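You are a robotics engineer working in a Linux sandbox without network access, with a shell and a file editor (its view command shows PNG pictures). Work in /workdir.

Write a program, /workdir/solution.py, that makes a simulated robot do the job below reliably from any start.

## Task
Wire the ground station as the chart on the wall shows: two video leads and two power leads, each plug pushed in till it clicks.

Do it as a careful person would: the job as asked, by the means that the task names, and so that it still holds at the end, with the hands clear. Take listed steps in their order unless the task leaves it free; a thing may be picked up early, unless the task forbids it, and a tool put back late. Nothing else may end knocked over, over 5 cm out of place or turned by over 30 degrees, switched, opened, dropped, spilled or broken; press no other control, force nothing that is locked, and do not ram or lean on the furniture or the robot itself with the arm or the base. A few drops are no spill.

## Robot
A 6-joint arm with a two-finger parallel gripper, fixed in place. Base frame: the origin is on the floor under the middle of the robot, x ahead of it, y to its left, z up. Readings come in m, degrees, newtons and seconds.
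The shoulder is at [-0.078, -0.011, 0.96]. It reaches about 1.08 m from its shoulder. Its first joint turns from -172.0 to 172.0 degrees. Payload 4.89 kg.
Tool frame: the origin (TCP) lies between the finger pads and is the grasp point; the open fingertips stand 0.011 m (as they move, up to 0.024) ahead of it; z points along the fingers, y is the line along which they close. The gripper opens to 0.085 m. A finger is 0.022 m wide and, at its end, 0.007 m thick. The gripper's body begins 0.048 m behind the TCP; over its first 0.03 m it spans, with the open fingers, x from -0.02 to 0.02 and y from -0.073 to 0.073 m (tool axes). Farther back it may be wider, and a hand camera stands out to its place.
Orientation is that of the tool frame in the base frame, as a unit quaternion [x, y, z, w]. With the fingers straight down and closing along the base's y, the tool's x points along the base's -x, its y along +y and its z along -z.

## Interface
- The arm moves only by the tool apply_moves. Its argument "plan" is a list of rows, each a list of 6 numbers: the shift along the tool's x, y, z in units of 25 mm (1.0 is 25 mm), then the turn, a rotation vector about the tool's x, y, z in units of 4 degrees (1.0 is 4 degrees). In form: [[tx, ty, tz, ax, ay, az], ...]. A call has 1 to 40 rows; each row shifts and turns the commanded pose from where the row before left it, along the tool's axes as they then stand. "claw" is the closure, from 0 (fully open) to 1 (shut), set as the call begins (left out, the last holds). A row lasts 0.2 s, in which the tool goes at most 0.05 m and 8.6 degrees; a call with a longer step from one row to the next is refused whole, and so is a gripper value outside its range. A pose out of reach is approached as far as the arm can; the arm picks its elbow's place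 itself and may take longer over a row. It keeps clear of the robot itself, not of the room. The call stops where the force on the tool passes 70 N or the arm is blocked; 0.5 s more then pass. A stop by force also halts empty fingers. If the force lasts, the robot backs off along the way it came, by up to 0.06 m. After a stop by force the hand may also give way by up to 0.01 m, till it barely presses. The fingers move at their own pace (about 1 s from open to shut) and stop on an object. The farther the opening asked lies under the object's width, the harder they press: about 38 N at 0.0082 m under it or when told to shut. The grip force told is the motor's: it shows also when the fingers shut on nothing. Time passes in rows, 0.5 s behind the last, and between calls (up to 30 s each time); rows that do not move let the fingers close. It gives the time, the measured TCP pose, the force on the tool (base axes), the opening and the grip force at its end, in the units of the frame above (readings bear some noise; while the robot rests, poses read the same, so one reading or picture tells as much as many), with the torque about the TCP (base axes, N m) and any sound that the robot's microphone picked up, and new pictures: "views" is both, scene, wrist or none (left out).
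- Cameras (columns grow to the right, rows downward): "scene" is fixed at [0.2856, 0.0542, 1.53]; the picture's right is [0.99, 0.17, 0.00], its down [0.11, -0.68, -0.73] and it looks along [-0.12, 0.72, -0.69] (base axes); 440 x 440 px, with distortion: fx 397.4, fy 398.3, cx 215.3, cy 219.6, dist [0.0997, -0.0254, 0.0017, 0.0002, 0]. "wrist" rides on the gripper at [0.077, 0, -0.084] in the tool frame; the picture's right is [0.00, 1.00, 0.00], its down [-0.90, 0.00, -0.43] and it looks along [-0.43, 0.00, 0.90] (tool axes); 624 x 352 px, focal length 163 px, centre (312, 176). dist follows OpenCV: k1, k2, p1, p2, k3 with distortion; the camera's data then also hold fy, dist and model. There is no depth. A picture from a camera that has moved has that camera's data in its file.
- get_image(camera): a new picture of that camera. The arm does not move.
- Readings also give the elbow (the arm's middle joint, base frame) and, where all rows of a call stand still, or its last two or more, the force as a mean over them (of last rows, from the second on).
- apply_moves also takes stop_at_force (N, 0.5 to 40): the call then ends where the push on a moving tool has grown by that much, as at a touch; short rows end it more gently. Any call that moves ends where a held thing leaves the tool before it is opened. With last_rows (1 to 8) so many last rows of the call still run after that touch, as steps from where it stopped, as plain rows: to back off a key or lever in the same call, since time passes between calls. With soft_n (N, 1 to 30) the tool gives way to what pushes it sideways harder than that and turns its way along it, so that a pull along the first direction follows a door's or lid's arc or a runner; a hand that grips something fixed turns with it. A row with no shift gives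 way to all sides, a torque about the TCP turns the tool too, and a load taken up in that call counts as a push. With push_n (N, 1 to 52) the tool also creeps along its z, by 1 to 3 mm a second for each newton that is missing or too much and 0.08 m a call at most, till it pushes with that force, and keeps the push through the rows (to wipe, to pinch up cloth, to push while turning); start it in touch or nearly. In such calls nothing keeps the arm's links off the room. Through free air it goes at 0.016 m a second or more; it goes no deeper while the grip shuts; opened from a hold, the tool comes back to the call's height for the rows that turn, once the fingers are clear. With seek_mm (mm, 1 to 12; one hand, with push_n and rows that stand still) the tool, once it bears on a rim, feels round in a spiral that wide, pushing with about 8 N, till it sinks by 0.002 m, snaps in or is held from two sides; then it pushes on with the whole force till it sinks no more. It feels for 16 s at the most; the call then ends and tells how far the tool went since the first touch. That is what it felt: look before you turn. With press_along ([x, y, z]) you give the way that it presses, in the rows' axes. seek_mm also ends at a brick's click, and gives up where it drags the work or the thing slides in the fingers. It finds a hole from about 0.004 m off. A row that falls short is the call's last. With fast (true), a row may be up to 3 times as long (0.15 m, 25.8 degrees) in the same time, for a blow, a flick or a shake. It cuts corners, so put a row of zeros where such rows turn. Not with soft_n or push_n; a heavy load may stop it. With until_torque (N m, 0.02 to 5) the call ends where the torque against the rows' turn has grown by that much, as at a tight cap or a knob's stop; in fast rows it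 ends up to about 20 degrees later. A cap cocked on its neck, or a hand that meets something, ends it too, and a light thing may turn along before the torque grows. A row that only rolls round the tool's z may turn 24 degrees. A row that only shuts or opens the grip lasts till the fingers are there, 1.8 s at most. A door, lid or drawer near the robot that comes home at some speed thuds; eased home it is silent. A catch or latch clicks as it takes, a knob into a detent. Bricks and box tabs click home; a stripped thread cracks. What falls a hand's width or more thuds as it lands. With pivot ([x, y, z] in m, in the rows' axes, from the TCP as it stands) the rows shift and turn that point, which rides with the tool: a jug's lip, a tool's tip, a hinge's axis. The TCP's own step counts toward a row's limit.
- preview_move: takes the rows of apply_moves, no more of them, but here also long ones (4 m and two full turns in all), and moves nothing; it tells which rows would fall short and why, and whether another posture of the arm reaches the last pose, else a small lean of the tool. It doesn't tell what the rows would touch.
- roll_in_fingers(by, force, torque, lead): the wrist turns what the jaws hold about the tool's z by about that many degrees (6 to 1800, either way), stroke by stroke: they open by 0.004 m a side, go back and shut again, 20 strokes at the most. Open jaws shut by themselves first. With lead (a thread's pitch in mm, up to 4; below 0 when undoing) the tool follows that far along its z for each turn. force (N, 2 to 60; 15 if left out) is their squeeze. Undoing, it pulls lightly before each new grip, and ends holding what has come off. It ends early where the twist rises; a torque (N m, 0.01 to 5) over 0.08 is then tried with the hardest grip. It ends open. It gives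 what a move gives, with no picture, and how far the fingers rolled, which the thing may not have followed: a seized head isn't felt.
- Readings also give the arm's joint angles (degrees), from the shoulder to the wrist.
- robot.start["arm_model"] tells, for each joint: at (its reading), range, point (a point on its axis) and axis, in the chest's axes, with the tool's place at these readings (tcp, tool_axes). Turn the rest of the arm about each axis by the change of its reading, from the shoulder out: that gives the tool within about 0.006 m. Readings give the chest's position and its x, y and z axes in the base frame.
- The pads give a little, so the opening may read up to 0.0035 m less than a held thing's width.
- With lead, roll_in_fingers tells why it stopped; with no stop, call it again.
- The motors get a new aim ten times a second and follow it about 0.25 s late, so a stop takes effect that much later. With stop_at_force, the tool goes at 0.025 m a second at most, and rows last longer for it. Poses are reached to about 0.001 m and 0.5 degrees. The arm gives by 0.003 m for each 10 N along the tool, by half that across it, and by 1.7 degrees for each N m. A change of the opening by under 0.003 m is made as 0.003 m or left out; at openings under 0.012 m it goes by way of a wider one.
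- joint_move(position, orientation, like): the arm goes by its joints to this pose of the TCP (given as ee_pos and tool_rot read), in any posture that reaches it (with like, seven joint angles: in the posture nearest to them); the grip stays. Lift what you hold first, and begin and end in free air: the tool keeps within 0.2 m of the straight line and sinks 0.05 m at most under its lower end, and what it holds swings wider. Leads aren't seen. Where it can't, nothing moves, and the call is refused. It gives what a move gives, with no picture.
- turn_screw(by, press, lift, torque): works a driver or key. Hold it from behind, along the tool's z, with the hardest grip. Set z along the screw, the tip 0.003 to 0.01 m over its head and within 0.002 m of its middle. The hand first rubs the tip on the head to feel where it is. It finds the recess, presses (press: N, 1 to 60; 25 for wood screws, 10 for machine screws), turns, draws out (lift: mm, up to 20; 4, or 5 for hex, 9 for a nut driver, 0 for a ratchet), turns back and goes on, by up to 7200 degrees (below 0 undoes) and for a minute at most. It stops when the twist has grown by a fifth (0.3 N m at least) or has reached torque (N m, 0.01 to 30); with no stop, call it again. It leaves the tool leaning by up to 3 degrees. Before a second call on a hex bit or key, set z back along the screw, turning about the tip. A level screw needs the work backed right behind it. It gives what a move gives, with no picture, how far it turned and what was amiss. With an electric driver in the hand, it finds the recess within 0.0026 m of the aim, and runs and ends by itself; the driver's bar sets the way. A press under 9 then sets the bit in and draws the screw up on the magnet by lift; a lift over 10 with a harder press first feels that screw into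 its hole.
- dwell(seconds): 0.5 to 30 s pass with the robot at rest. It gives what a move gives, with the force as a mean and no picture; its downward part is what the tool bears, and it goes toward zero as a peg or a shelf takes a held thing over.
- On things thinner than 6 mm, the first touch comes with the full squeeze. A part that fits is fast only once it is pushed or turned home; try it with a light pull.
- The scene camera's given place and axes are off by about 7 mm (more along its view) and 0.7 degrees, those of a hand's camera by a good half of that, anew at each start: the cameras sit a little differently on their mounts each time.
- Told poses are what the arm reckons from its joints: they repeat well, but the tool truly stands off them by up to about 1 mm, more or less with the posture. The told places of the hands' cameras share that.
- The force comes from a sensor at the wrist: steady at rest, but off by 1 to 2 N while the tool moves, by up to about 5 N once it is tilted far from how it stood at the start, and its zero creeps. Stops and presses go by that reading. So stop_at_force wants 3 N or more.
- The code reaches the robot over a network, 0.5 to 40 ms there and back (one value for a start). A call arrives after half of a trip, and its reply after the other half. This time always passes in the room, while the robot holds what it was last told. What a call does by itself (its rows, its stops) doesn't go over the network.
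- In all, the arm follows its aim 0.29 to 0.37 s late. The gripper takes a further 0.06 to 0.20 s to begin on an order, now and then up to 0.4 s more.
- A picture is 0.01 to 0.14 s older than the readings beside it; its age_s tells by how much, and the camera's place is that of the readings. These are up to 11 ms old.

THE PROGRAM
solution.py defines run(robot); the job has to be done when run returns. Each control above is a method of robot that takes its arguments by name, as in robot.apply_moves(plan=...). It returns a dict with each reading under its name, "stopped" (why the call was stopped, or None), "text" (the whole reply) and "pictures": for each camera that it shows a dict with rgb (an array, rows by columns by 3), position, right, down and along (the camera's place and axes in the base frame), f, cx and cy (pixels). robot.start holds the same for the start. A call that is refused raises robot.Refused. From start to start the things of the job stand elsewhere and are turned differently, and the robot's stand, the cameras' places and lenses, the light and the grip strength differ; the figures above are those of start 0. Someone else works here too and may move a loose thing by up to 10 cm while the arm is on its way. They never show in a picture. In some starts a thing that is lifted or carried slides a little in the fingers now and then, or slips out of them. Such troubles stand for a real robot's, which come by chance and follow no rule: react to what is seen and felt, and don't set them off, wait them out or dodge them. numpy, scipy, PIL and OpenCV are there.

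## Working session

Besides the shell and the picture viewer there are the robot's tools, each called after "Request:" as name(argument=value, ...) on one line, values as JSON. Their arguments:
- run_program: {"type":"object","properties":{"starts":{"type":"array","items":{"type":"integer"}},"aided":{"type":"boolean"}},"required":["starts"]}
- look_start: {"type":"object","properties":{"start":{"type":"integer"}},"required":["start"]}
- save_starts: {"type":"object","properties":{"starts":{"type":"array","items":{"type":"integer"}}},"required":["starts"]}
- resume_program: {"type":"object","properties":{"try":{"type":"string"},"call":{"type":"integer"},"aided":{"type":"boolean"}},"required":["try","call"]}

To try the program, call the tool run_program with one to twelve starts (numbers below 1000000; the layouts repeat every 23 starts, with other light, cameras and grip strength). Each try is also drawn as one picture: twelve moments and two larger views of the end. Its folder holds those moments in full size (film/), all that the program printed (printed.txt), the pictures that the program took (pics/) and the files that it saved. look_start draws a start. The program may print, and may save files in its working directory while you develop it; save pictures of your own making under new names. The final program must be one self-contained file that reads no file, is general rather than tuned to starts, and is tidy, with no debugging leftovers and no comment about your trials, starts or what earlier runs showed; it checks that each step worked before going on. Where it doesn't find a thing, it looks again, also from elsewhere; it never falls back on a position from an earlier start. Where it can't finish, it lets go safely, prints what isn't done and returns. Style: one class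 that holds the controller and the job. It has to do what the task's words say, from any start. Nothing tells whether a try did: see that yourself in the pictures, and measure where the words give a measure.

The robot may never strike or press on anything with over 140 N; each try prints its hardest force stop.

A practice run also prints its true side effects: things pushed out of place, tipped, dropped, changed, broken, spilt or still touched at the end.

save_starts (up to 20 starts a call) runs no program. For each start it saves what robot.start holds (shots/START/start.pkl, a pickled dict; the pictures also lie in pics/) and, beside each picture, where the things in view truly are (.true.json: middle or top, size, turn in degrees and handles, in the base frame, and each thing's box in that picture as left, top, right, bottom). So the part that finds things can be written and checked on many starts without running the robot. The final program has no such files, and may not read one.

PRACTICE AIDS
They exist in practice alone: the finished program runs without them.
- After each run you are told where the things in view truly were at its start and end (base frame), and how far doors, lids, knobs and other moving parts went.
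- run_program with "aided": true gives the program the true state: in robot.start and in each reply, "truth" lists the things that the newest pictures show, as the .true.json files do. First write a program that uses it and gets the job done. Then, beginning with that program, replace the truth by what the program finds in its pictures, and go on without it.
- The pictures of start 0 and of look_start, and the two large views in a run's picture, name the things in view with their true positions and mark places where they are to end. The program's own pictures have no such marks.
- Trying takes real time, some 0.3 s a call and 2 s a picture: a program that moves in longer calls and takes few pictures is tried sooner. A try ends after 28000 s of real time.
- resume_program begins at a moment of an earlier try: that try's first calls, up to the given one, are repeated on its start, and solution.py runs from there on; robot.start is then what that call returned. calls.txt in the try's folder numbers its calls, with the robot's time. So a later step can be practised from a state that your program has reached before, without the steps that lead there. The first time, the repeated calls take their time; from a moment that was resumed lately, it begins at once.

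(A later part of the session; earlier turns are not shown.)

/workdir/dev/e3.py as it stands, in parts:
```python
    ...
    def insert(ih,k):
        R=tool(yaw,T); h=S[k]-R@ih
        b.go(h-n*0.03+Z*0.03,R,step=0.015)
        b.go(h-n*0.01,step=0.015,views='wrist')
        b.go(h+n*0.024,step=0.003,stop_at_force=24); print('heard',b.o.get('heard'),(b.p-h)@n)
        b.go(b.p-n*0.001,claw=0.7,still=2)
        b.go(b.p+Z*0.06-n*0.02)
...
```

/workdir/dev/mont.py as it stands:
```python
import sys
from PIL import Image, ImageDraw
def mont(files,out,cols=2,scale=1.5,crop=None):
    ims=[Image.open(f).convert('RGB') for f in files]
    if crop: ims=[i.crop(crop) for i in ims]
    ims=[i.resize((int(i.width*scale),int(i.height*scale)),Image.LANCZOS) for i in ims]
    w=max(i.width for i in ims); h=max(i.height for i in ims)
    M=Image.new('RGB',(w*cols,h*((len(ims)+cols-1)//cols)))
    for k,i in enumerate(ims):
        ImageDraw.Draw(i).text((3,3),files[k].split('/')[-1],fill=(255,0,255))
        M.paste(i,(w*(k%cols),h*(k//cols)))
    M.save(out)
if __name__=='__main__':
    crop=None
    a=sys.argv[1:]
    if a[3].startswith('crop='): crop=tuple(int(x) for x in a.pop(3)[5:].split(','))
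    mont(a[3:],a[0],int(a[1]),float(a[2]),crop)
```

```bash
cd /workdir; mkdir -p src; cat > src/a_head.py <<'E'
"""Wires the ground station as its wall chart shows.

All places are in the station's frame: the origin lies on the table under the leftmost
socket, x runs along the sockets, y into the wall and z up. A heading is a turn about z
from that y, in degrees.
"""
import itertools

import cv2
import numpy as np
from scipy.optimize import least_squares
from scipy.spatial.transform import Rotation

X, Y, Z = np.eye(3)


class Wiring:
    SOCKETS = np.array([[x, 0, 0.046] for x in (0, 0.052, 0.125, 0.177, 0.25, 0.302, 0.385, 0.437)])
    RING = 0.0092
    RECEIVER = ((-0.026, 0.078), (0, 0.072), (0.014, 0.082))
    BATTERY = ((0.224, 0.328), (0, 0.072), (0.014, 0.09))

    class Trouble(Exception):
        """A step did not work."""

    def __init__(self, robot):
        self.robot = robot
        self.reading = robot.start
        self.origin, self.axes = np.zeros(3), np.eye(3)
        self.mount = np.zeros(6)

E
cat > src/b_move.py <<'E'
    # ---- moving

    @staticmethod
    def way(heading):
        return np.array([-np.sin(np.radians(heading)), np.cos(np.radians(heading)), 0])

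    @staticmethod
    def attitude(heading, tilt):
        """Tool axes with the fingers leaning toward a heading and the camera behind them."""
        upright = np.column_stack([-Y, -X, -Z])
        return Rotation.from_euler("xz", [tilt, heading], degrees=True).as_matrix() @ upright

    def set_station(self, pose):
        self.origin = np.array(pose[:3])
        self.axes = Rotation.from_rotvec(Z * pose[3]).as_matrix()

    @property
    def place(self):
        return (np.array(self.reading["ee_pos"]) - self.origin) @ self.axes

    @property
    def turn(self):
        return self.axes.T @ Rotation.from_quat(self.reading["tool_rot"]).as_matrix()

    def move(self, place, turn=None, step=0.04, rest=0, **options):
        """Goes straight to a pose. Returns whether it got there unstopped."""
        start = self.turn
        shift = np.asarray(place) - self.place
        spin = np.zeros(3) if turn is None else Rotation.from_matrix(start.T @ turn).as_rotvec()
        count = max(1, np.linalg.norm(shift) / step, np.degrees(np.linalg.norm(spin)) / 8)
        count = min(int(np.ceil(count)), 40 - rest)
        plan = []
        for k in range(count):
            axes = start @ Rotation.from_rotvec(spin * k / count).as_matrix()
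            plan.append((np.r_[shift @ axes / 0.025, np.degrees(spin) / 4] / count).tolist())
        self.reading = self.robot.apply_moves(plan=plan + [[0] * 6] * rest, **options)
        return not self.reading["stopped"]

    def look(self, place, heading, tilt, **options):
        self.move(place, self.attitude(heading, tilt), rest=1, views="wrist", **options)
        return self.reading["pictures"]["wrist"]

E
cat > src/c_cam.py <<'E'
    # ---- cameras

    def camera(self, picture):
        """Place and axes of a picture's camera, the hand camera's true mount allowed for."""
        axes = np.column_stack([picture[key] for key in ("right", "down", "along")])
        axes = Rotation.from_matrix(axes).as_matrix()
        place = picture["position"] + axes @ self.mount[:3]
        axes = axes @ Rotation.from_rotvec(self.mount[3:]).as_matrix()
        return (place - self.origin) @ self.axes, self.axes.T @ axes

    @staticmethod
    def lens(picture):
        matrix = np.array([[picture["f"], 0, picture["cx"] - 0.5],
                           [0, picture.get("fy", picture["f"]), picture["cy"] - 0.5], [0, 0, 1]])
        return matrix, np.array(picture.get("dist", np.zeros(5)), float)

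    def project(self, picture, points):
        place, axes = self.camera(picture)
        matrix, (k1, k2, p1, p2, k3) = self.lens(picture)
        local = (points - place) @ axes
        depth = np.maximum(local[..., 2], 1e-3)
        x, y = local[..., 0] / depth, local[..., 1] / depth
        r = x * x + y * y
        gain = 1 + r * (k1 + r * (k2 + r * k3))
        bent = np.stack([x * gain + 2 * p1 * x * y + p2 * (r + 2 * x * x),
                         y * gain + 2 * p2 * x * y + p1 * (r + 2 * y * y)], -1)
        return bent * np.diag(matrix)[:2] + matrix[:2, 2]

    def rays(self, picture, pixels):
        flat = cv2.undistortPoints(np.array(pixels, float).reshape(-1, 1, 2), *self.lens(picture))[:, 0]
        return np.column_stack([flat, np.ones(len(flat))]) @ self.camera(picture)[1].T

    def sample(self, picture, points, image=None):
        """The picture's values at a grid of points; zero outside it."""
        image = picture["rgb"] if image is None else image
        pixels = np.clip(self.project(picture, points), -9, 9999).astype(np.float32)
        return cv2.remap(image.astype(np.float32), pixels, None, cv2.INTER_LINEAR)

    @staticmethod
    def grid(corner, across, down, columns, rows):
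        return corner + np.arange(columns)[:, None] * across + np.arange(rows)[:, None, None] * down

    @staticmethod
    def ramp(value, low, high):
        return np.clip((value - low) / (high - low), 0, 1)

    @staticmethod
    def peaks(scores, spacing, least, count):
        """Column and row of the highest local maxima."""
        top = (scores >= cv2.dilate(scores, np.ones((spacing, spacing)))) & (scores > least)
        return np.argwhere(top)[np.argsort(-scores[top])[:count], ::-1]

E
cat > src/d_station.py <<'E'
    # ---- finding the station

    def device_patches(self, rgb, least):
        """Masks of the largest patches in the receiver's blue and in the battery's orange."""
        r, g, b = np.log(cv2.GaussianBlur(rgb.astype(np.float32), (0, 0), 0.7) + 6).transpose(2, 0, 1)
        found = []
        for mask in ((b - r > 0.38) & (b - g > 0.12), (r - g > 0.63) & (g - b > 0.43) & (r > 4.3)):
            mask = cv2.morphologyEx(mask.astype(np.uint8), cv2.MORPH_CLOSE, np.ones((7, 7)))
            _, labels, stats, _ = cv2.connectedComponentsWithStats(mask)
            found.append([labels == k for k in np.argsort(-stats[1:, 4])[:3] + 1 if stats[k, 4] > least])
        return found

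    def pose_from_pair(self, picture, pixels, left, span):
        """The station's pose, given the pixels of its point `left` and of one `span` to the right."""
        rays = self.rays(picture, pixels)
        if rays[:, 2].max() > -0.1:
            return None
        rays = rays / -rays[:, 2:]
        ends = self.camera(picture)[0] + rays * span / np.linalg.norm(rays[1] - rays[0])
        ends = ends @ self.axes.T + self.origin
        yaw = np.arctan2(*(ends[1] - ends[0])[1::-1])
        return np.r_[ends[0] - Rotation.from_rotvec(Z * yaw).apply(left), yaw]

    def rough_poses(self, picture):
        """Poses that suit a blue and an orange box. The lowest is first: the chart looks alike."""
        found = []
        for masks in itertools.product(*self.device_patches(picture["rgb"], 80)):
            middles = [np.argwhere(mask).mean(0)[::-1] for mask in masks]
            pose = self.pose_from_pair(picture, middles, [0.026, 0.025, 0.065], 0.25)
            if pose is None:
                continue
            self.set_station(pose)
            overlap = 0
            for mask, box in zip(masks, (self.RECEIVER, self.BATTERY)):
                corners = self.project(picture, np.array(list(itertools.product(*box))))
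                outline = cv2.convexHull(np.clip(corners, -999, 999).astype(np.int32))
                drawn = cv2.fillConvexPoly(np.zeros(mask.shape, np.uint8), outline, 1) > 0
                overlap += (drawn & mask).sum() / (drawn | mask).sum() / 2
            if overlap > 0.25 and self.origin @ self.axes[:, 1] > 0:
                found.append(pose)
        return sorted(found, key=lambda pose: pose[2])

    def ring_scores(self, picture, corner, pitch, columns, rows):
        """How much each point of a grid on the station's face looks like a socket's ring."""
        half = round(0.013 / pitch)
        points = self.grid(corner - half * pitch * (X + Z), X * pitch, Z * pitch,
                           columns + 2 * half, rows + 2 * half)
        radius = np.hypot(*np.mgrid[-half:half + 1, -half:half + 1]) * pitch
        ring = ((radius < self.RING) & (radius > 0.003)).astype(np.float32)
        blur = 0.005 * np.linalg.norm(self.camera(picture)[0] - points.mean((0, 1))) / pitch
        green = self.sample(picture, points)[..., 1]
        scores = cv2.matchTemplate(green, cv2.GaussianBlur(ring, (0, 0), blur), cv2.TM_CCOEFF_NORMED)
        return scores, points[half:-half, half:-half]

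    def match_rings(self, picture):
        """Sets the station's pose by its row of rings. Returns whether the row was there."""
        scores, points = self.ring_scores(picture, np.array([-0.12, 0, -0.05]), 0.0015, 450, 130)
        spots = self.peaks(scores, 9, 0.5, 16)
        pixels = self.project(picture, points[spots[:, 1], spots[:, 0]])
        best, best_score = None, 5.5
        for (a, b), (i, j) in itertools.product(itertools.permutations(range(len(spots)), 2),
                                                ((0, 7), (1, 6), (0, 5), (2, 7))):
            span = self.SOCKETS[j, 0] - self.SOCKETS[i, 0]
            if abs((spots[b, 0] - spots[a, 0]) * 0.0015 / span - 1) > 0.3:
                continue
            pose = self.pose_from_pair(picture, pixels[[a, b]], self.SOCKETS[i], span)
            if pose is None:
                continue
            sockets = Rotation.from_rotvec(Z * pose[3]).apply(self.SOCKETS) + pose[:3]
            expected = self.project(picture, (sockets - self.origin) @ self.axes)
            misses = np.linalg.norm(expected[:, None] - pixels, axis=2).min(1)
            score = np.exp(-(misses / 2.5) ** 2).sum()
            if score > best_score:
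                best, best_score = pose, score
        if best is not None:
            self.set_station(best)
        return best is not None

    def ring_pixel(self, picture, socket, reach):
        """The pixel of the middle of a socket's ring, or None if it is not plainly seen."""
        count = round(2 * reach / 0.0005)
        scores, points = self.ring_scores(picture, socket - reach * (X + Z), 0.0005, count, count)
        if scores.max() < 0.75:
            return None
        middle = points[np.unravel_index(scores.argmax(), scores.shape)]
        angles = np.linspace(0, 2 * np.pi, 48, endpoint=False)
        basis = np.column_stack([np.cos(angles), np.sin(angles), np.cos(2 * angles), np.sin(2 * angles),
                                 np.ones(48)])
        spokes = (basis[:, :2] @ [X, Z])[:, None] * np.arange(0.006, 0.0135, 0.0001)[:, None]
        for _ in range(3):
            green = self.sample(picture, middle + spokes)[..., 1]
            inside, outside = green[:, :8].mean(1, keepdims=True), green[:, -8:].mean(1, keepdims=True)
            if (inside - outside).min() < 5:
                return None
            rim = self.ramp(green, outside, inside).sum(1) * 0.0001
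            fit = np.linalg.lstsq(basis, rim, rcond=None)[0]
            middle = middle + fit[:2] @ [X, Z]
        return self.project(picture, middle) if np.std(rim - basis @ fit) < 0.0002 else None

    def adjust(self, pictures, reach):
        """Fits the station's pose and the hand camera's mount to the rings. Returns how many fit."""
        seen = [(picture, socket, self.ring_pixel(picture, socket, reach))
                for picture in pictures for socket in self.SOCKETS]
        seen = [entry for entry in seen if entry[2] is not None]

        def misfit(values):
            self.set_station(values[:4])
            self.mount = values[4:]
            errors = [self.project(picture, socket) - pixel for picture, socket, pixel in seen]
            return np.concatenate(errors + [self.mount * [30, 30, 30, 20, 20, 20]])

        first = np.r_[self.origin, np.arctan2(self.axes[1, 0], self.axes[0, 0]), self.mount]
        fit = least_squares(misfit, first, loss="soft_l1", f_scale=0.3, x_scale=0.01)
        return int((np.linalg.norm(misfit(fit.x)[:-6].reshape(-1, 2), axis=1) < 0.6).sum())

    def approach_station(self):
        """Brings the hand camera before the station. Returns a picture that shows its rings."""
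        for attempt in range(4):
            picture = self.robot.get_image(camera="scene")["pictures"]["scene"]
            for pose in self.rough_poses(picture)[:2]:
                self.set_station(pose)
                for place in ([0.22, -0.16, 0.23], [0.22, -0.12, 0.19]):
                    view = self.look(place, 0, 25, claw=0)
                    if self.match_rings(view):
                        return view
            self.set_station(np.zeros(4))
            swing = Rotation.from_rotvec(Z * (0.4, -0.8, 0.4, 0)[attempt]).as_matrix()
            self.move(swing @ self.place * [0.9, 0.9, 1] + 0.03 * Z, swing @ self.turn)
        raise self.Trouble("the station was not found")

    def find_station(self):
        pictures = [self.approach_station()]
        views = [([0.07, -0.09, 0.12], -25, 25), ([0.13, -0.05, 0.08], 0, 25), ([0.22, -0.09, 0.09], 0, 55),
                 ([0.33, -0.05, 0.08], 0, 25), ([0.39, -0.07, 0.09], 35, 30), ([0.27, -0.04, 0.14], 0, 0),
                 ([0.05, -0.07, 0.09], -35, 30), ([0.2, -0.12, 0.13], 15, 40), ([0.3, -0.1, 0.1], -15, 35)]
        for view in views:
            pictures.append(self.look(*view))
            self.adjust(pictures, 0.014 if len(pictures) < 4 else 0.007)
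            if len(pictures) >= 7 and self.adjust(pictures, 0.003) >= 24:
                return
        raise self.Trouble("the sockets could not be measured")

E
cat > dev/dbg.py <<'E'


import pickle, time
class Tap:
    """development wrapper: records each call"""
    def __init__(s, r): s.r=r; s.start=r.start; s.Refused=r.Refused; s.log=[('start',{},dict(r.start))]; s.w=None; s.tag=''
    def __getattr__(s, name):
        def f(**kw):
            o=getattr(s.r,name)(**kw); d=dict(o); w=s.w
            d['frame']=(w.origin.copy(),w.axes.copy(),w.mount.copy()); d['tag']=s.tag
            s.log.append((name,kw,d))
            if 'ee_pos' in o:
                p=(np.array(o['ee_pos'])-w.origin)@w.axes*1000; R=w.axes.T@Rotation.from_quat(o['tool_rot']).as_matrix()
                print('  #%d %s t=%.0f p=%s hd=%.1f tilt=%.1f F=%s w=%.1f %s %s %s %s'%(len(s.log)-1,name[:5],o['clock'],np.round(p,1),np.degrees(np.arctan2(-R[1,1],-R[0,1])),np.degrees(np.arcsin(np.clip(-R[2,0],-1,1))),np.round(np.array(o['force'])@w.axes,1),o['gripper_width']*1000,
                      {k:v for k,v in kw.items() if k!='plan'},len(kw.get('plan',[])),o['stopped'] or '',o.get('heard','')))
            return o
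        return f
    def save(s): pickle.dump(s.log,open('log.pkl','wb'))
np.set_printoptions(suppress=True,linewidth=200)
E
cat > dev/c1.py <<'E'
def run(robot):
    t=Tap(robot); w=Wiring(t); t.w=w
    try:
        w.find_station(); print('STATION',w.origin,np.degrees(np.arctan2(w.axes[1,0],w.axes[0,0])),w.mount[:3]*1000,np.degrees(w.mount[3:]))
        t.tag='chart'; w.look([0.22,-0.04,0.33],0,65)
        t.tag='over'; w.look([0.22,-0.10,0.26],0,0,claw=0.7)
        tr=[x for x in w.reading.get('truth',[]) if 'plug' in x['name']]
        w.look([0.10,-0.06,0.17],0,0); w.look([0.36,-0.06,0.17],0,0)
        t.tag='close'; seen=set()
        for x in tr:
            if x['name'] in seen: continue
            seen.add(x['name']); c=(np.array(x['centre'])-w.origin)@w.axes; hd=x['yaw']-np.degrees(np.arctan2(w.axes[1,0],w.axes[0,0])); hd=(hd+180)%360-180
            w.look(c*[1,1,0]+Z*0.075,hd,12)
    except w.Trouble as e: print('TROUBLE',e)
    finally: t.save()
E
cat src/a_head.py src/b_move.py src/c_cam.py src/d_station.py dev/dbg.py dev/c1.py > solution.py
python3 - <<'E'
import sys,pickle,time; sys.path.insert(0,'.')
from solution import *
class R: pass
for s in range(40):
    r=R(); r.start=pickle.load(open(f'shots/{s}/start.pkl','rb')); w=Wiring(r)
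    print(s,[np.round([*p[:3],np.degrees(p[3])],3).tolist() for p in w.rough_poses(r.start['pictures']['scene'])])
print(w.attitude(0,20)); print(w.attitude(30,0))
L=pickle.load(open('runs/004_start4/log.pkl','rb')); r.start=pickle.load(open(f'shots/4/start.pkl','rb')); w=Wiring(r)
w.set_station(w.rough_poses(r.start['pictures']['scene'])[0]); print(w.origin)
t=time.time(); print(w.match_rings(L[0]['pictures']['wrist']),w.origin,time.time()-t)
P=[o['pictures']['wrist'] for o in L]
for n,re in ((2,.014),(3,.014),(5,.007),(11,.007),(11,.003)):
    t=time.time(); print(w.adjust(P[:n],re),w.origin,w.mount*1000,time.time()-t)
E
```

```text
0 [[0.131, 0.902, 0.745, -46.973], [0.217, 1.133, 0.957, -43.195]]
1 [[0.152, 0.861, 0.747, -45.307], [0.452, 0.931, 0.862, -46.903]]
2 [[0.127, 0.904, 0.703, -43.236], [0.312, 1.403, 0.811, -21.545], [0.323, 0.919, 1.091, -86.073]]
3 [[0.154, 0.912, 0.722, -46.132], [0.467, 0.945, 0.867, -45.104]]
4 [[0.132, 0.918, 0.735, -44.718], [0.245, 1.144, 0.99, -47.498]]
5 [[0.158, 0.969, 0.793, -45.275], [0.763, 0.953, 0.861, -46.409]]
6 [[0.19, 0.889, 0.752, -43.709], [0.446, 0.973, 0.921, -47.796]]
7 [[0.202, 0.895, 0.736, -45.877], [0.448, 0.996, 0.954, -47.153]]
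8 [[0.111, 0.819, 0.757, -44.703], [0.437, 0.9, 0.881, -47.382]]
9 [[0.182, 0.752, 0.748, -45.626], [0.441, 0.809, 0.985, -45.67]]
10 [[0.133, 0.972, 0.735, -45.732], [0.382, 1.072, 0.96, -47.493]]
11 [[0.257, 0.899, 0.748, -44.195], [0.538, 1.002, 0.999, -45.869]]
12 [[0.327, 0.919, 0.705, -42.977], [0.375, 1.128, 0.952, -42.431]]
13 [[0.248, 0.894, 0.737, -43.733], [0.569, 1.007, 0.928, -45.186]]
14 [[0.123, 0.83, 0.722, -44.082], [0.237, 1.066, 0.987, -44.154]]
15 [[0.106, 0.889, 0.741, -44.309], [0.354, 0.983, 0.995, -43.823]]
16 [[0.239, 0.856, 0.74, -48.124], [0.43, 0.954, 0.938, -45.896]]
17 [[0.267, 0.885, 0.743, -44.097], [0.519, 0.992, 0.994, -45.103]]
18 [[0.115, 0.96, 0.733, -45.601], [0.386, 1.058, 0.971, -47.97]]
19 [[0.168, 0.789, 0.728, -38.294], [0.259, 0.923, 1.003, -48.724]]
20 [[0.195, 0.852, 0.733, -44.744], [0.193, 1.246, 0.884, -42.203]]
21 [[0.201, 0.855, 0.747, -45.136], [0.428, 0.963, 0.957, -46.586]]
22 [[0.219, 0.866, 0.756, -45.083], [0.466, 0.932, 0.998, -44.87]]
23 [[0.144, 0.916, 0.74, -47.131], [0.23, 1.1, 0.945, -44.84], [0.214, 0.578, 1.068, 39.433]]
24 [[0.167, 0.879, 0.718, -45.923], [0.262, 1.098, 0.935, -42.767]]
25 [[0.074, 0.875, 0.766, -44.082], [0.505, 1.014, 0.903, -45.128]]
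26 [[0.129, 0.904, 0.744, -46.257], [0.367, 0.954, 0.978, -44.95]]
27 [[0.137, 0.918, 0.718, -45.924], [0.245, 1.124, 0.957, -45.171]]
28 [[0.209, 0.913, 0.753, -43.13], [0.593, 1.038, 0.935, -47.629]]
29 [[0.209, 0.91, 0.762, -44.58], [0.46, 0.992, 0.925, -44.574]]
30 [[0.173, 0.896, 0.753, -44.177], [0.429, 0.985, 0.988, -44.689]]
31 [[0.128, 0.83, 0.747, -45.995], [0.346, 0.918, 0.962, -45.227]]
32 [[0.179, 0.76, 0.736, -44.79], [0.416, 0.865, 0.975, -42.998]]
33 [[0.111, 0.973, 0.766, -44.24], [0.349, 1.046, 1.017, -43.804]]
34 [[0.281, 0.901, 0.703, -43.491], [0.397, 1.097, 0.924, -46.398]]
35 [[0.322, 0.89, 0.737, -44.714], [0.56, 1.006, 0.918, -47.194]]
36 [[0.257, 0.903, 0.754, -46.662], [0.484, 0.993, 0.94, -48.275]]
37 [[0.122, 0.83, 0.763, -44.467], [0.409, 0.852, 0.958, -47.444]]
38 [[0.108, 0.891, 0.758, -45.219], [0.459, 0.948, 0.895, -48.036]]
39 [[0.235, 0.857, 0.747, -45.528], [0.481, 0.932, 0.928, -47.999]]
[[ 0.         -1.          0.        ]
 [-0.93969262  0.          0.34202014]
 [-0.34202014  0.         -0.93969262]]
[[ 0.5       -0.8660254  0.       ]
 [-0.8660254 -0.5        0.       ]
 [ 0.         0.        -1.       ]]
[0.13182769 0.91849886 0.73484903]
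True [0.1250853 0.8935426 0.7430992] 0.11424779891967773
11 [0.12409692 0.89271695 0.74096243] [ 0.01733659 -1.55847316  1.50526991 -0.86328161  1.34096686 -1.24160983] 0.19317221641540527
17 [0.12392859 0.89265944 0.74057439] [ 0.02153709 -2.27625882  1.68223337 -1.322828    1.6973503  -0.22227053] 0.29349613189697266
24 [0.12630147 0.89018702 0.74050553] [-3.50693169 -2.20216579  1.51626789 -0.36656105  1.88059601 -0.08422509] 0.3297851085662842
41 [0.12580236 0.88998372 0.74001679] [-3.30553888 -2.79685333  1.58715144  0.04684963  1.89147116  0.23072231] 0.6394369602203369
41 [0.12579384 0.8899921  0.74000666] [-3.29283732 -2.80089737  1.59182008  0.07463363  1.88670284  0.23188949] 0.31578660011291504
```

```bash
cd /workdir; python3 - <<'E'
s=open('src/d_station.py').read()
a=s.index("        for attempt in range(4):"); b=s.index("        raise self.Trouble(\"the station was not found\")")
s=s[:a]+'''        for swing in (0.4, -0.8, 0.4, 0):
            picture = self.robot.get_image(camera="scene")["pictures"]["scene"]
            for place in ([0.22, -0.27, 0.28], [0.22, -0.14, 0.21], [0.22, -0.12, 0.17]):
                poses = self.rough_poses(picture)
                if not poses:
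                    break
                self.set_station(poses[0])
                picture = self.look(place, 0, 30, claw=1)
                if self.match_rings(picture):
                    return picture
            self.set_station(np.zeros(4))
            aside = Rotation.from_rotvec(Z * swing).as_matrix()
            self.move(aside @ self.place * [0.9, 0.9, 1] + 0.03 * Z, aside @ self.turn)
'''+s[b:]
s=s.replace('''        views = [([0.07, -0.09, 0.12], -25, 25), ([0.13, -0.05, 0.08], 0, 25), ([0.22, -0.09, 0.09], 0, 55),
                 ([0.33, -0.05, 0.08], 0, 25), ([0.39, -0.07, 0.09], 35, 30), ([0.27, -0.04, 0.14], 0, 0),
                 ([0.05, -0.07, 0.09], -35, 30), ([0.2, -0.12, 0.13], 15, 40), ([0.3, -0.1, 0.1], -15, 35)]
''','''        views = [([0.22, -0.11, 0.14], 0, 35), ([0.05, -0.07, 0.1], -35, 30), ([0.11, -0.04, 0.08], 0, 20),
                 ([0.22, -0.08, 0.09], 0, 55), ([0.39, -0.07, 0.1], 35, 30), ([0.33, -0.04, 0.08], 0, 20),
                 ([0.25, -0.04, 0.14], 0, 0), ([0.17, -0.09, 0.11], 20, 40), ([0.3, -0.09, 0.11], -20, 35)]
''').replace("0.014 if len(pictures) < 4","0.016 if len(pictures) < 4")
open('src/d_station.py','w').write(s)
E
cat src/a_head.py src/b_move.py src/c_cam.py src/d_station.py dev/dbg.py dev/c1.py > solution.py
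```

```text
(no output)
```

Request:
run_program(starts=[0,5,19], aided=true)

```text
start 0: the program ran to its end; ended at 35 s after 16 calls; force stops 0; side effects: none; picture: runs/008_start0/film.png
truly, at the start (base frame, m): yellow video lead middle [0.272, 0.506, 0.743]; yellow video plug middle [0.332, 0.609, 0.746], turned -41.0 degrees; yellow video plug middle [0.366, 0.579, 0.746], turned -41.0 degrees; white video lead middle [0.042, 0.734, 0.743]; white video plug middle [0.15, 0.783, 0.746], turned -77.0 degrees; white video plug middle [0.16, 0.738, 0.746], turned -77.0 degrees; red power lead middle [0.114, 0.629, 0.743]; red power plug middle [0.222, 0.675, 0.746], turned -78.0 degrees; red power plug middle [0.231, 0.63, 0.746], turned -78.0 degrees; green power lead middle [-0.048, 0.815, 0.743]; green power plug middle [0.046, 0.883, 0.746], turned -66.0 degrees; green power plug middle [0.065, 0.841, 0.746], turned -66.0 degrees
truly, at the end (base frame, m): yellow video lead middle [0.272, 0.506, 0.743]; yellow video plug middle [0.332, 0.609, 0.746], turned -41.0 degrees; yellow video plug middle [0.366, 0.579, 0.746], turned -41.0 degrees; white video lead middle [0.042, 0.734, 0.743]; white video plug middle [0.15, 0.783, 0.746], turned -77.0 degrees; white video plug middle [0.16, 0.738, 0.746], turned -77.0 degrees; red power lead middle [0.114, 0.629, 0.743]; red power plug middle [0.222, 0.675, 0.746], turned -78.0 degrees; red power plug middle [0.231, 0.63, 0.746], turned -78.0 degrees; green power lead middle [-0.048, 0.815, 0.743]; green power plug middle [0.046, 0.883, 0.746], turned -66.0 degrees; green power plug middle [0.065, 0.841, 0.746], turned -66.0 degrees
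  #2 apply t=2 p=[ 219.7 -270.2  280.5] hd=0.2 tilt=29.9 F=[-1.3  0.  -1.2] w=0.0 {'views': 'wrist', 'claw': 1} 8  
  #3 apply t=5 p=[ 220.  -109.7  139. ] hd=-0.3 tilt=35.0 F=[-0.9  0.1 -0.7] w=0.0 {'views': 'wrist'} 7  
  #4 apply t=7 p=[ 49.9 -70.3 101.2] hd=-34.8 tilt=29.9 F=[-0.7  0.4 -0.6] w=0.0 {'views': 'wrist'} 6  
  #5 apply t=9 p=[109.8 -40.5  80.1] hd=0.0 tilt=20.3 F=[-0.6 -0.2 -0.6] w=0.0 {'views': 'wrist'} 6  
  #6 apply t=12 p=[220.4 -79.7  90.6] hd=-0.1 tilt=54.6 F=[-1.8  0.9 -1.9] w=0.0 {'views': 'wrist'} 6  
  #7 apply t=14 p=[390.  -69.7  99.8] hd=35.1 tilt=30.2 F=[-0.6  0.2 -0.5] w=0.0 {'views': 'wrist'} 7  
  #8 apply t=17 p=[329.6 -40.   79.9] hd=-0.2 tilt=20.0 F=[-0.1 -0.1 -0.4] w=0.0 {'views': 'wrist'} 6  
STATION [0.1258276  0.89127242 0.74177171] -45.07554964649042 [ 0.7945645  -0.75608465  1.37863142] [ 0.28589265 -0.43803627  0.24036043]
  #9 apply t=20 p=[220.1 -40.1 329.3] hd=0.1 tilt=64.8 F=[-1.7  0.4 -2.3] w=0.0 {'views': 'wrist'} 8  
  #10 apply t=22 p=[220.3 -99.7 260.1] hd=0.1 tilt=-0.1 F=[ 0.2  0.4 -0.3] w=26.0 {'views': 'wrist', 'claw': 0.7} 10  
  #11 apply t=24 p=[100.  -59.3 170.2] hd=0.1 tilt=0.1 F=[ 0.2 -0.1  0. ] w=26.0 {'views': 'wrist'} 5  
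  #12 apply t=27 p=[359.7 -61.2 169.5] hd=-0.4 tilt=0.0 F=[-0.3  0.1 -0.2] w=26.0 {'views': 'wrist'} 8  
  #13 apply t=28 p=[345.7 -53.3  75.5] hd=4.1 tilt=11.9 F=[-0.1 -0.   0.2] w=26.0 {'views': 'wrist'} 4  
  #14 apply t=30 p=[ 93.  -59.8  74.3] hd=-31.8 tilt=12.1 F=[-0.1  0.3 -0.2] w=26.0 {'views': 'wrist'} 8  
  #15 apply t=32 p=[222.  -84.7  74. ] hd=-32.9 tilt=12.1 F=[-0.5  0.4 -0.4] w=26.0 {'views': 'wrist'} 5  
  #16 apply t=34 p=[-50.4 -61.7  75.2] hd=-21.0 tilt=11.7 F=[ 0.4  0.2 -0.7] w=26.0 {'views': 'wrist'} 8

start 5: the program ran to its end; ended at 35 s after 16 calls; force stops 0; side effects: none; picture: runs/008_start5/film.png
truly, at the start (base frame, m): yellow video lead middle [0.33, 0.492, 0.744]; yellow video plug middle [0.435, 0.552, 0.746], turned -72.0 degrees; yellow video plug middle [0.447, 0.506, 0.746], turned -71.0 degrees; white video lead middle [0.236, 0.638, 0.743]; white video plug middle [0.279, 0.748, 0.746], turned -32.0 degrees; white video plug middle [0.318, 0.724, 0.746], turned -32.0 degrees; red power lead middle [0.367, 0.553, 0.743]; red power plug middle [0.389, 0.668, 0.746], turned -25.0 degrees; red power plug middle [0.431, 0.65, 0.746], turned -22.0 degrees; green power lead middle [0.067, 0.771, 0.743]; green power plug middle [0.145, 0.857, 0.746], turned -54.0 degrees; green power plug middle [0.172, 0.819, 0.746], turned -54.0 degrees
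truly, at the end (base frame, m): yellow video lead middle [0.33, 0.492, 0.744]; yellow video plug middle [0.435, 0.552, 0.746], turned -72.0 degrees; yellow video plug middle [0.447, 0.506, 0.746], turned -71.0 degrees; white video lead middle [0.236, 0.638, 0.743]; white video plug middle [0.279, 0.748, 0.746], turned -32.0 degrees; white video plug middle [0.318, 0.724, 0.746], turned -32.0 degrees; red power lead middle [0.367, 0.553, 0.743]; red power plug middle [0.389, 0.668, 0.746], turned -25.0 degrees; red power plug middle [0.431, 0.65, 0.746], turned -22.0 degrees; green power lead middle [0.067, 0.771, 0.743]; green power plug middle [0.145, 0.857, 0.746], turned -54.0 degrees; green power plug middle [0.172, 0.819, 0.746], turned -54.0 degrees
  #2 apply t=2 p=[ 219.7 -270.8  280.1] hd=-0.2 tilt=30.2 F=[-0.4  0.9 -0.4] w=0.0 {'views': 'wrist', 'claw': 1} 8  
  #3 apply t=5 p=[ 219.7 -109.2  139.1] hd=0.2 tilt=34.8 F=[-1.1  1.1 -0.3] w=0.0 {'views': 'wrist'} 9  
  #4 apply t=7 p=[ 49.1 -70.7 100.3] hd=-35.0 tilt=29.6 F=[-0.9  1.1  0.3] w=0.0 {'views': 'wrist'} 6  
  #5 apply t=10 p=[110.8 -39.4  80.3] hd=0.1 tilt=20.4 F=[-0.9  0.6  0.2] w=0.0 {'views': 'wrist'} 6  
  #6 apply t=12 p=[219.6 -80.5  90. ] hd=0.0 tilt=55.1 F=[-1.1  1.4 -0.1] w=0.0 {'views': 'wrist'} 6  
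  #7 apply t=14 p=[390.3 -70.9 100.4] hd=34.9 tilt=29.7 F=[-0.2  0.5 -0.3] w=0.0 {'views': 'wrist'} 7  
  #8 apply t=17 p=[329.6 -39.3  79.6] hd=0.2 tilt=20.2 F=[-0.4  0.4 -0.1] w=0.0 {'views': 'wrist'} 6  
STATION [0.23209013 0.92567472 0.74081608] -45.0450350215305 [5.70576255 1.98674961 3.56202876] [ 0.43619002 -0.07224262  0.27420004]
  #9 apply t=20 p=[219.9 -39.1 330.5] hd=-0.4 tilt=64.9 F=[-1.9  1.8 -0.4] w=0.0 {'views': 'wrist'} 8  
  #10 apply t=23 p=[219.6 -99.7 259.6] hd=0.3 tilt=0.0 F=[-0.4 -0.   0.3] w=25.9 {'views': 'wrist', 'claw': 0.7} 10  
  #11 apply t=24 p=[100.  -60.6 169.9] hd=-0.2 tilt=-0.2 F=[-0.1 -0.1  0. ] w=25.9 {'views': 'wrist'} 5  
  #12 apply t=27 p=[360.  -58.7 169.1] hd=-0.2 tilt=-0.0 F=[-0.1 -0.1  0.1] w=25.9 {'views': 'wrist'} 8  
  #13 apply t=28 p=[ 408.1 -120.3   75.3] hd=-26.5 tilt=12.2 F=[-0.6  0.6 -0.1] w=25.9 {'views': 'wrist'} 5  
  #14 apply t=31 p=[159.3 -91.6  75.4] hd=12.9 tilt=12.2 F=[-0.   0.3  0.1] w=25.9 {'views': 'wrist'} 8  
  #15 apply t=32 p=[292.6 -70.6  75.7] hd=20.1 tilt=12.1 F=[-0.2  0.5 -0.2] w=25.9 {'views': 'wrist'} 5  
  #16 apply t=35 p=[ -12.4 -110.4   75.4] hd=-9.0 tilt=11.8 F=[-0.2  0.4 -0.1] w=25.9 {'views': 'wrist'} 9

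start 19: the program ran to its end; ended at 36 s after 17 calls; force stops 0; side effects: none; picture: runs/008_start19/film.png
truly, at the start (base frame, m): yellow video lead middle [0.311, 0.338, 0.743]; yellow video plug middle [0.399, 0.417, 0.746], turned -59.0 degrees; yellow video plug middle [0.423, 0.378, 0.746], turned -59.0 degrees; white video lead middle [0.081, 0.628, 0.743]; white video plug middle [0.19, 0.673, 0.746], turned -79.0 degrees; white video plug middle [0.199, 0.628, 0.746], turned -79.0 degrees; red power lead middle [0.158, 0.479, 0.743]; red power plug middle [0.263, 0.53, 0.746], turned -76.0 degrees; red power plug middle [0.275, 0.485, 0.746], turned -76.0 degrees; green power lead middle [-0.01, 0.679, 0.743]; green power plug middle [0.079, 0.754, 0.746], turned -61.0 degrees; green power plug middle [0.101, 0.714, 0.746], turned -61.0 degrees
truly, at the end (base frame, m): yellow video lead middle [0.311, 0.338, 0.743]; yellow video plug middle [0.399, 0.417, 0.746], turned -59.0 degrees; yellow video plug middle [0.423, 0.378, 0.746], turned -59.0 degrees; white video lead middle [0.081, 0.628, 0.743]; white video plug middle [0.19, 0.673, 0.746], turned -79.0 degrees; white video plug middle [0.199, 0.628, 0.746], turned -79.0 degrees; red power lead middle [0.158, 0.479, 0.743]; red power plug middle [0.263, 0.53, 0.746], turned -76.0 degrees; red power plug middle [0.275, 0.485, 0.746], turned -76.0 degrees; green power lead middle [-0.01, 0.679, 0.743]; green power plug middle [0.079, 0.754, 0.746], turned -61.0 degrees; green power plug middle [0.101, 0.714, 0.746], turned -61.0 degrees
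  #2 apply t=3 p=[ 220.9 -269.8  280.2] hd=0.0 tilt=30.1 F=[ 0.2  0.2 -1. ] w=0.0 {'views': 'wrist', 'claw': 1} 10  
  #3 apply t=4 p=[ 218.7 -140.7  209.9] hd=0.1 tilt=29.9 F=[-0.4  0.9 -1. ] w=0.0 {'views': 'wrist', 'claw': 1} 4  
  #4 apply t=6 p=[ 220.6 -109.6  139.8] hd=-0.1 tilt=35.0 F=[-0.1  1.1 -0.3] w=0.0 {'views': 'wrist'} 3  
  #5 apply t=8 p=[ 49.5 -70.3 101.2] hd=-35.2 tilt=29.9 F=[-0.5 -0.1 -0.1] w=0.0 {'views': 'wrist'} 6  
  #6 apply t=10 p=[110.6 -39.2  80. ] hd=0.1 tilt=20.2 F=[ 0.1  0.3 -0.2] w=0.0 {'views': 'wrist'} 6  
  #7 apply t=12 p=[219.8 -79.7  89.9] hd=0.1 tilt=55.0 F=[-1.   1.  -0.7] w=0.0 {'views': 'wrist'} 6  
  #8 apply t=15 p=[390.1 -70.5 100.2] hd=35.0 tilt=29.9 F=[ 0.4  1.  -1.1] w=0.0 {'views': 'wrist'} 7  
  #9 apply t=18 p=[329.4 -39.7  80.1] hd=-0.1 tilt=20.1 F=[ 0.8  0.4 -0.3] w=0.0 {'views': 'wrist'} 6  
STATION [0.16148658 0.78512068 0.7407465 ] -45.00020374534377 [-0.27246341 -2.58689682 -2.28572198] [ 0.04485897  0.19511347 -0.17907713]
  #10 apply t=21 p=[218.9 -39.5 328.7] hd=-0.0 tilt=64.6 F=[-0.2  1.8 -0.6] w=0.0 {'views': 'wrist'} 8  
  #11 apply t=23 p=[ 219.8 -100.   259.8] hd=0.0 tilt=0.0 F=[1.1 0.3 0.3] w=26.0 {'views': 'wrist', 'claw': 0.7} 10  
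  #12 apply t=25 p=[100.2 -59.  170.2] hd=0.0 tilt=0.1 F=[ 0.1 -0.4 -0.1] w=26.0 {'views': 'wrist'} 5  
  #13 apply t=27 p=[359.9 -60.7 170.5] hd=0.0 tilt=0.0 F=[ 0.1  0.5 -0.3] w=26.0 {'views': 'wrist'} 8  
  #14 apply t=29 p=[428.4 -92.9  75.4] hd=-14.0 tilt=12.3 F=[-0.6  0.1  0.1] w=26.0 {'views': 'wrist'} 5  
  #15 apply t=32 p=[ 99.5 -58.5  74.9] hd=-33.9 tilt=12.0 F=[ 0.  -0.4  0. ] w=26.0 {'views': 'wrist'} 10  
  #16 apply t=34 p=[ 252.1 -108.5   74.9] hd=-31.4 tilt=12.0 F=[-0.1  0.2 -0.7] w=26.0 {'views': 'wrist'} 6  
  #17 apply t=36 p=[-36.3 -82.   75.9] hd=-15.8 tilt=11.6 F=[1.1 0.2 0.5] w=26.0 {'views': 'wrist'} 9
```

```bash
cd /workdir; python3 - <<'E'
s=open('dev/dbg.py').read()
s=s.replace("print('  #%d","note('  #%d").replace("class Tap:","def note(*a):\n    with open('trace.txt','a') as f: print(*a,file=f)\nclass Tap:")
open('dev/dbg.py','w').write(s)
E
cat src/a_head.py src/b_move.py src/c_cam.py src/d_station.py dev/dbg.py dev/c1.py > solution.py; python3 dev/mont.py v/a.png 3 1 runs/008_start5/pics/0{01,02,03,04,05,06,07,08,09,10,11,12,13,14,15,16}_*.png
```

```text
Traceback (most recent call last):
  File "/workdir/dev/mont.py", line 17, in <module>
    mont(a[3:],a[0],int(a[1]),float(a[2]),crop)
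    ~~~~^^^^^^^^^^^^^^^^^^^^^^^^^^^^^^^^^^^^^^^
  File "/workdir/dev/mont.py", line 4, in mont
    ims=[Image.open(f).convert('RGB') for f in files]
         ~~~~~~~~~~^^^
    fp = builtins.open(filename, "rb")
FileNotFoundError: [Errno 2] No such file or directory: 'runs/008_start5/pics/005_*.png'
```

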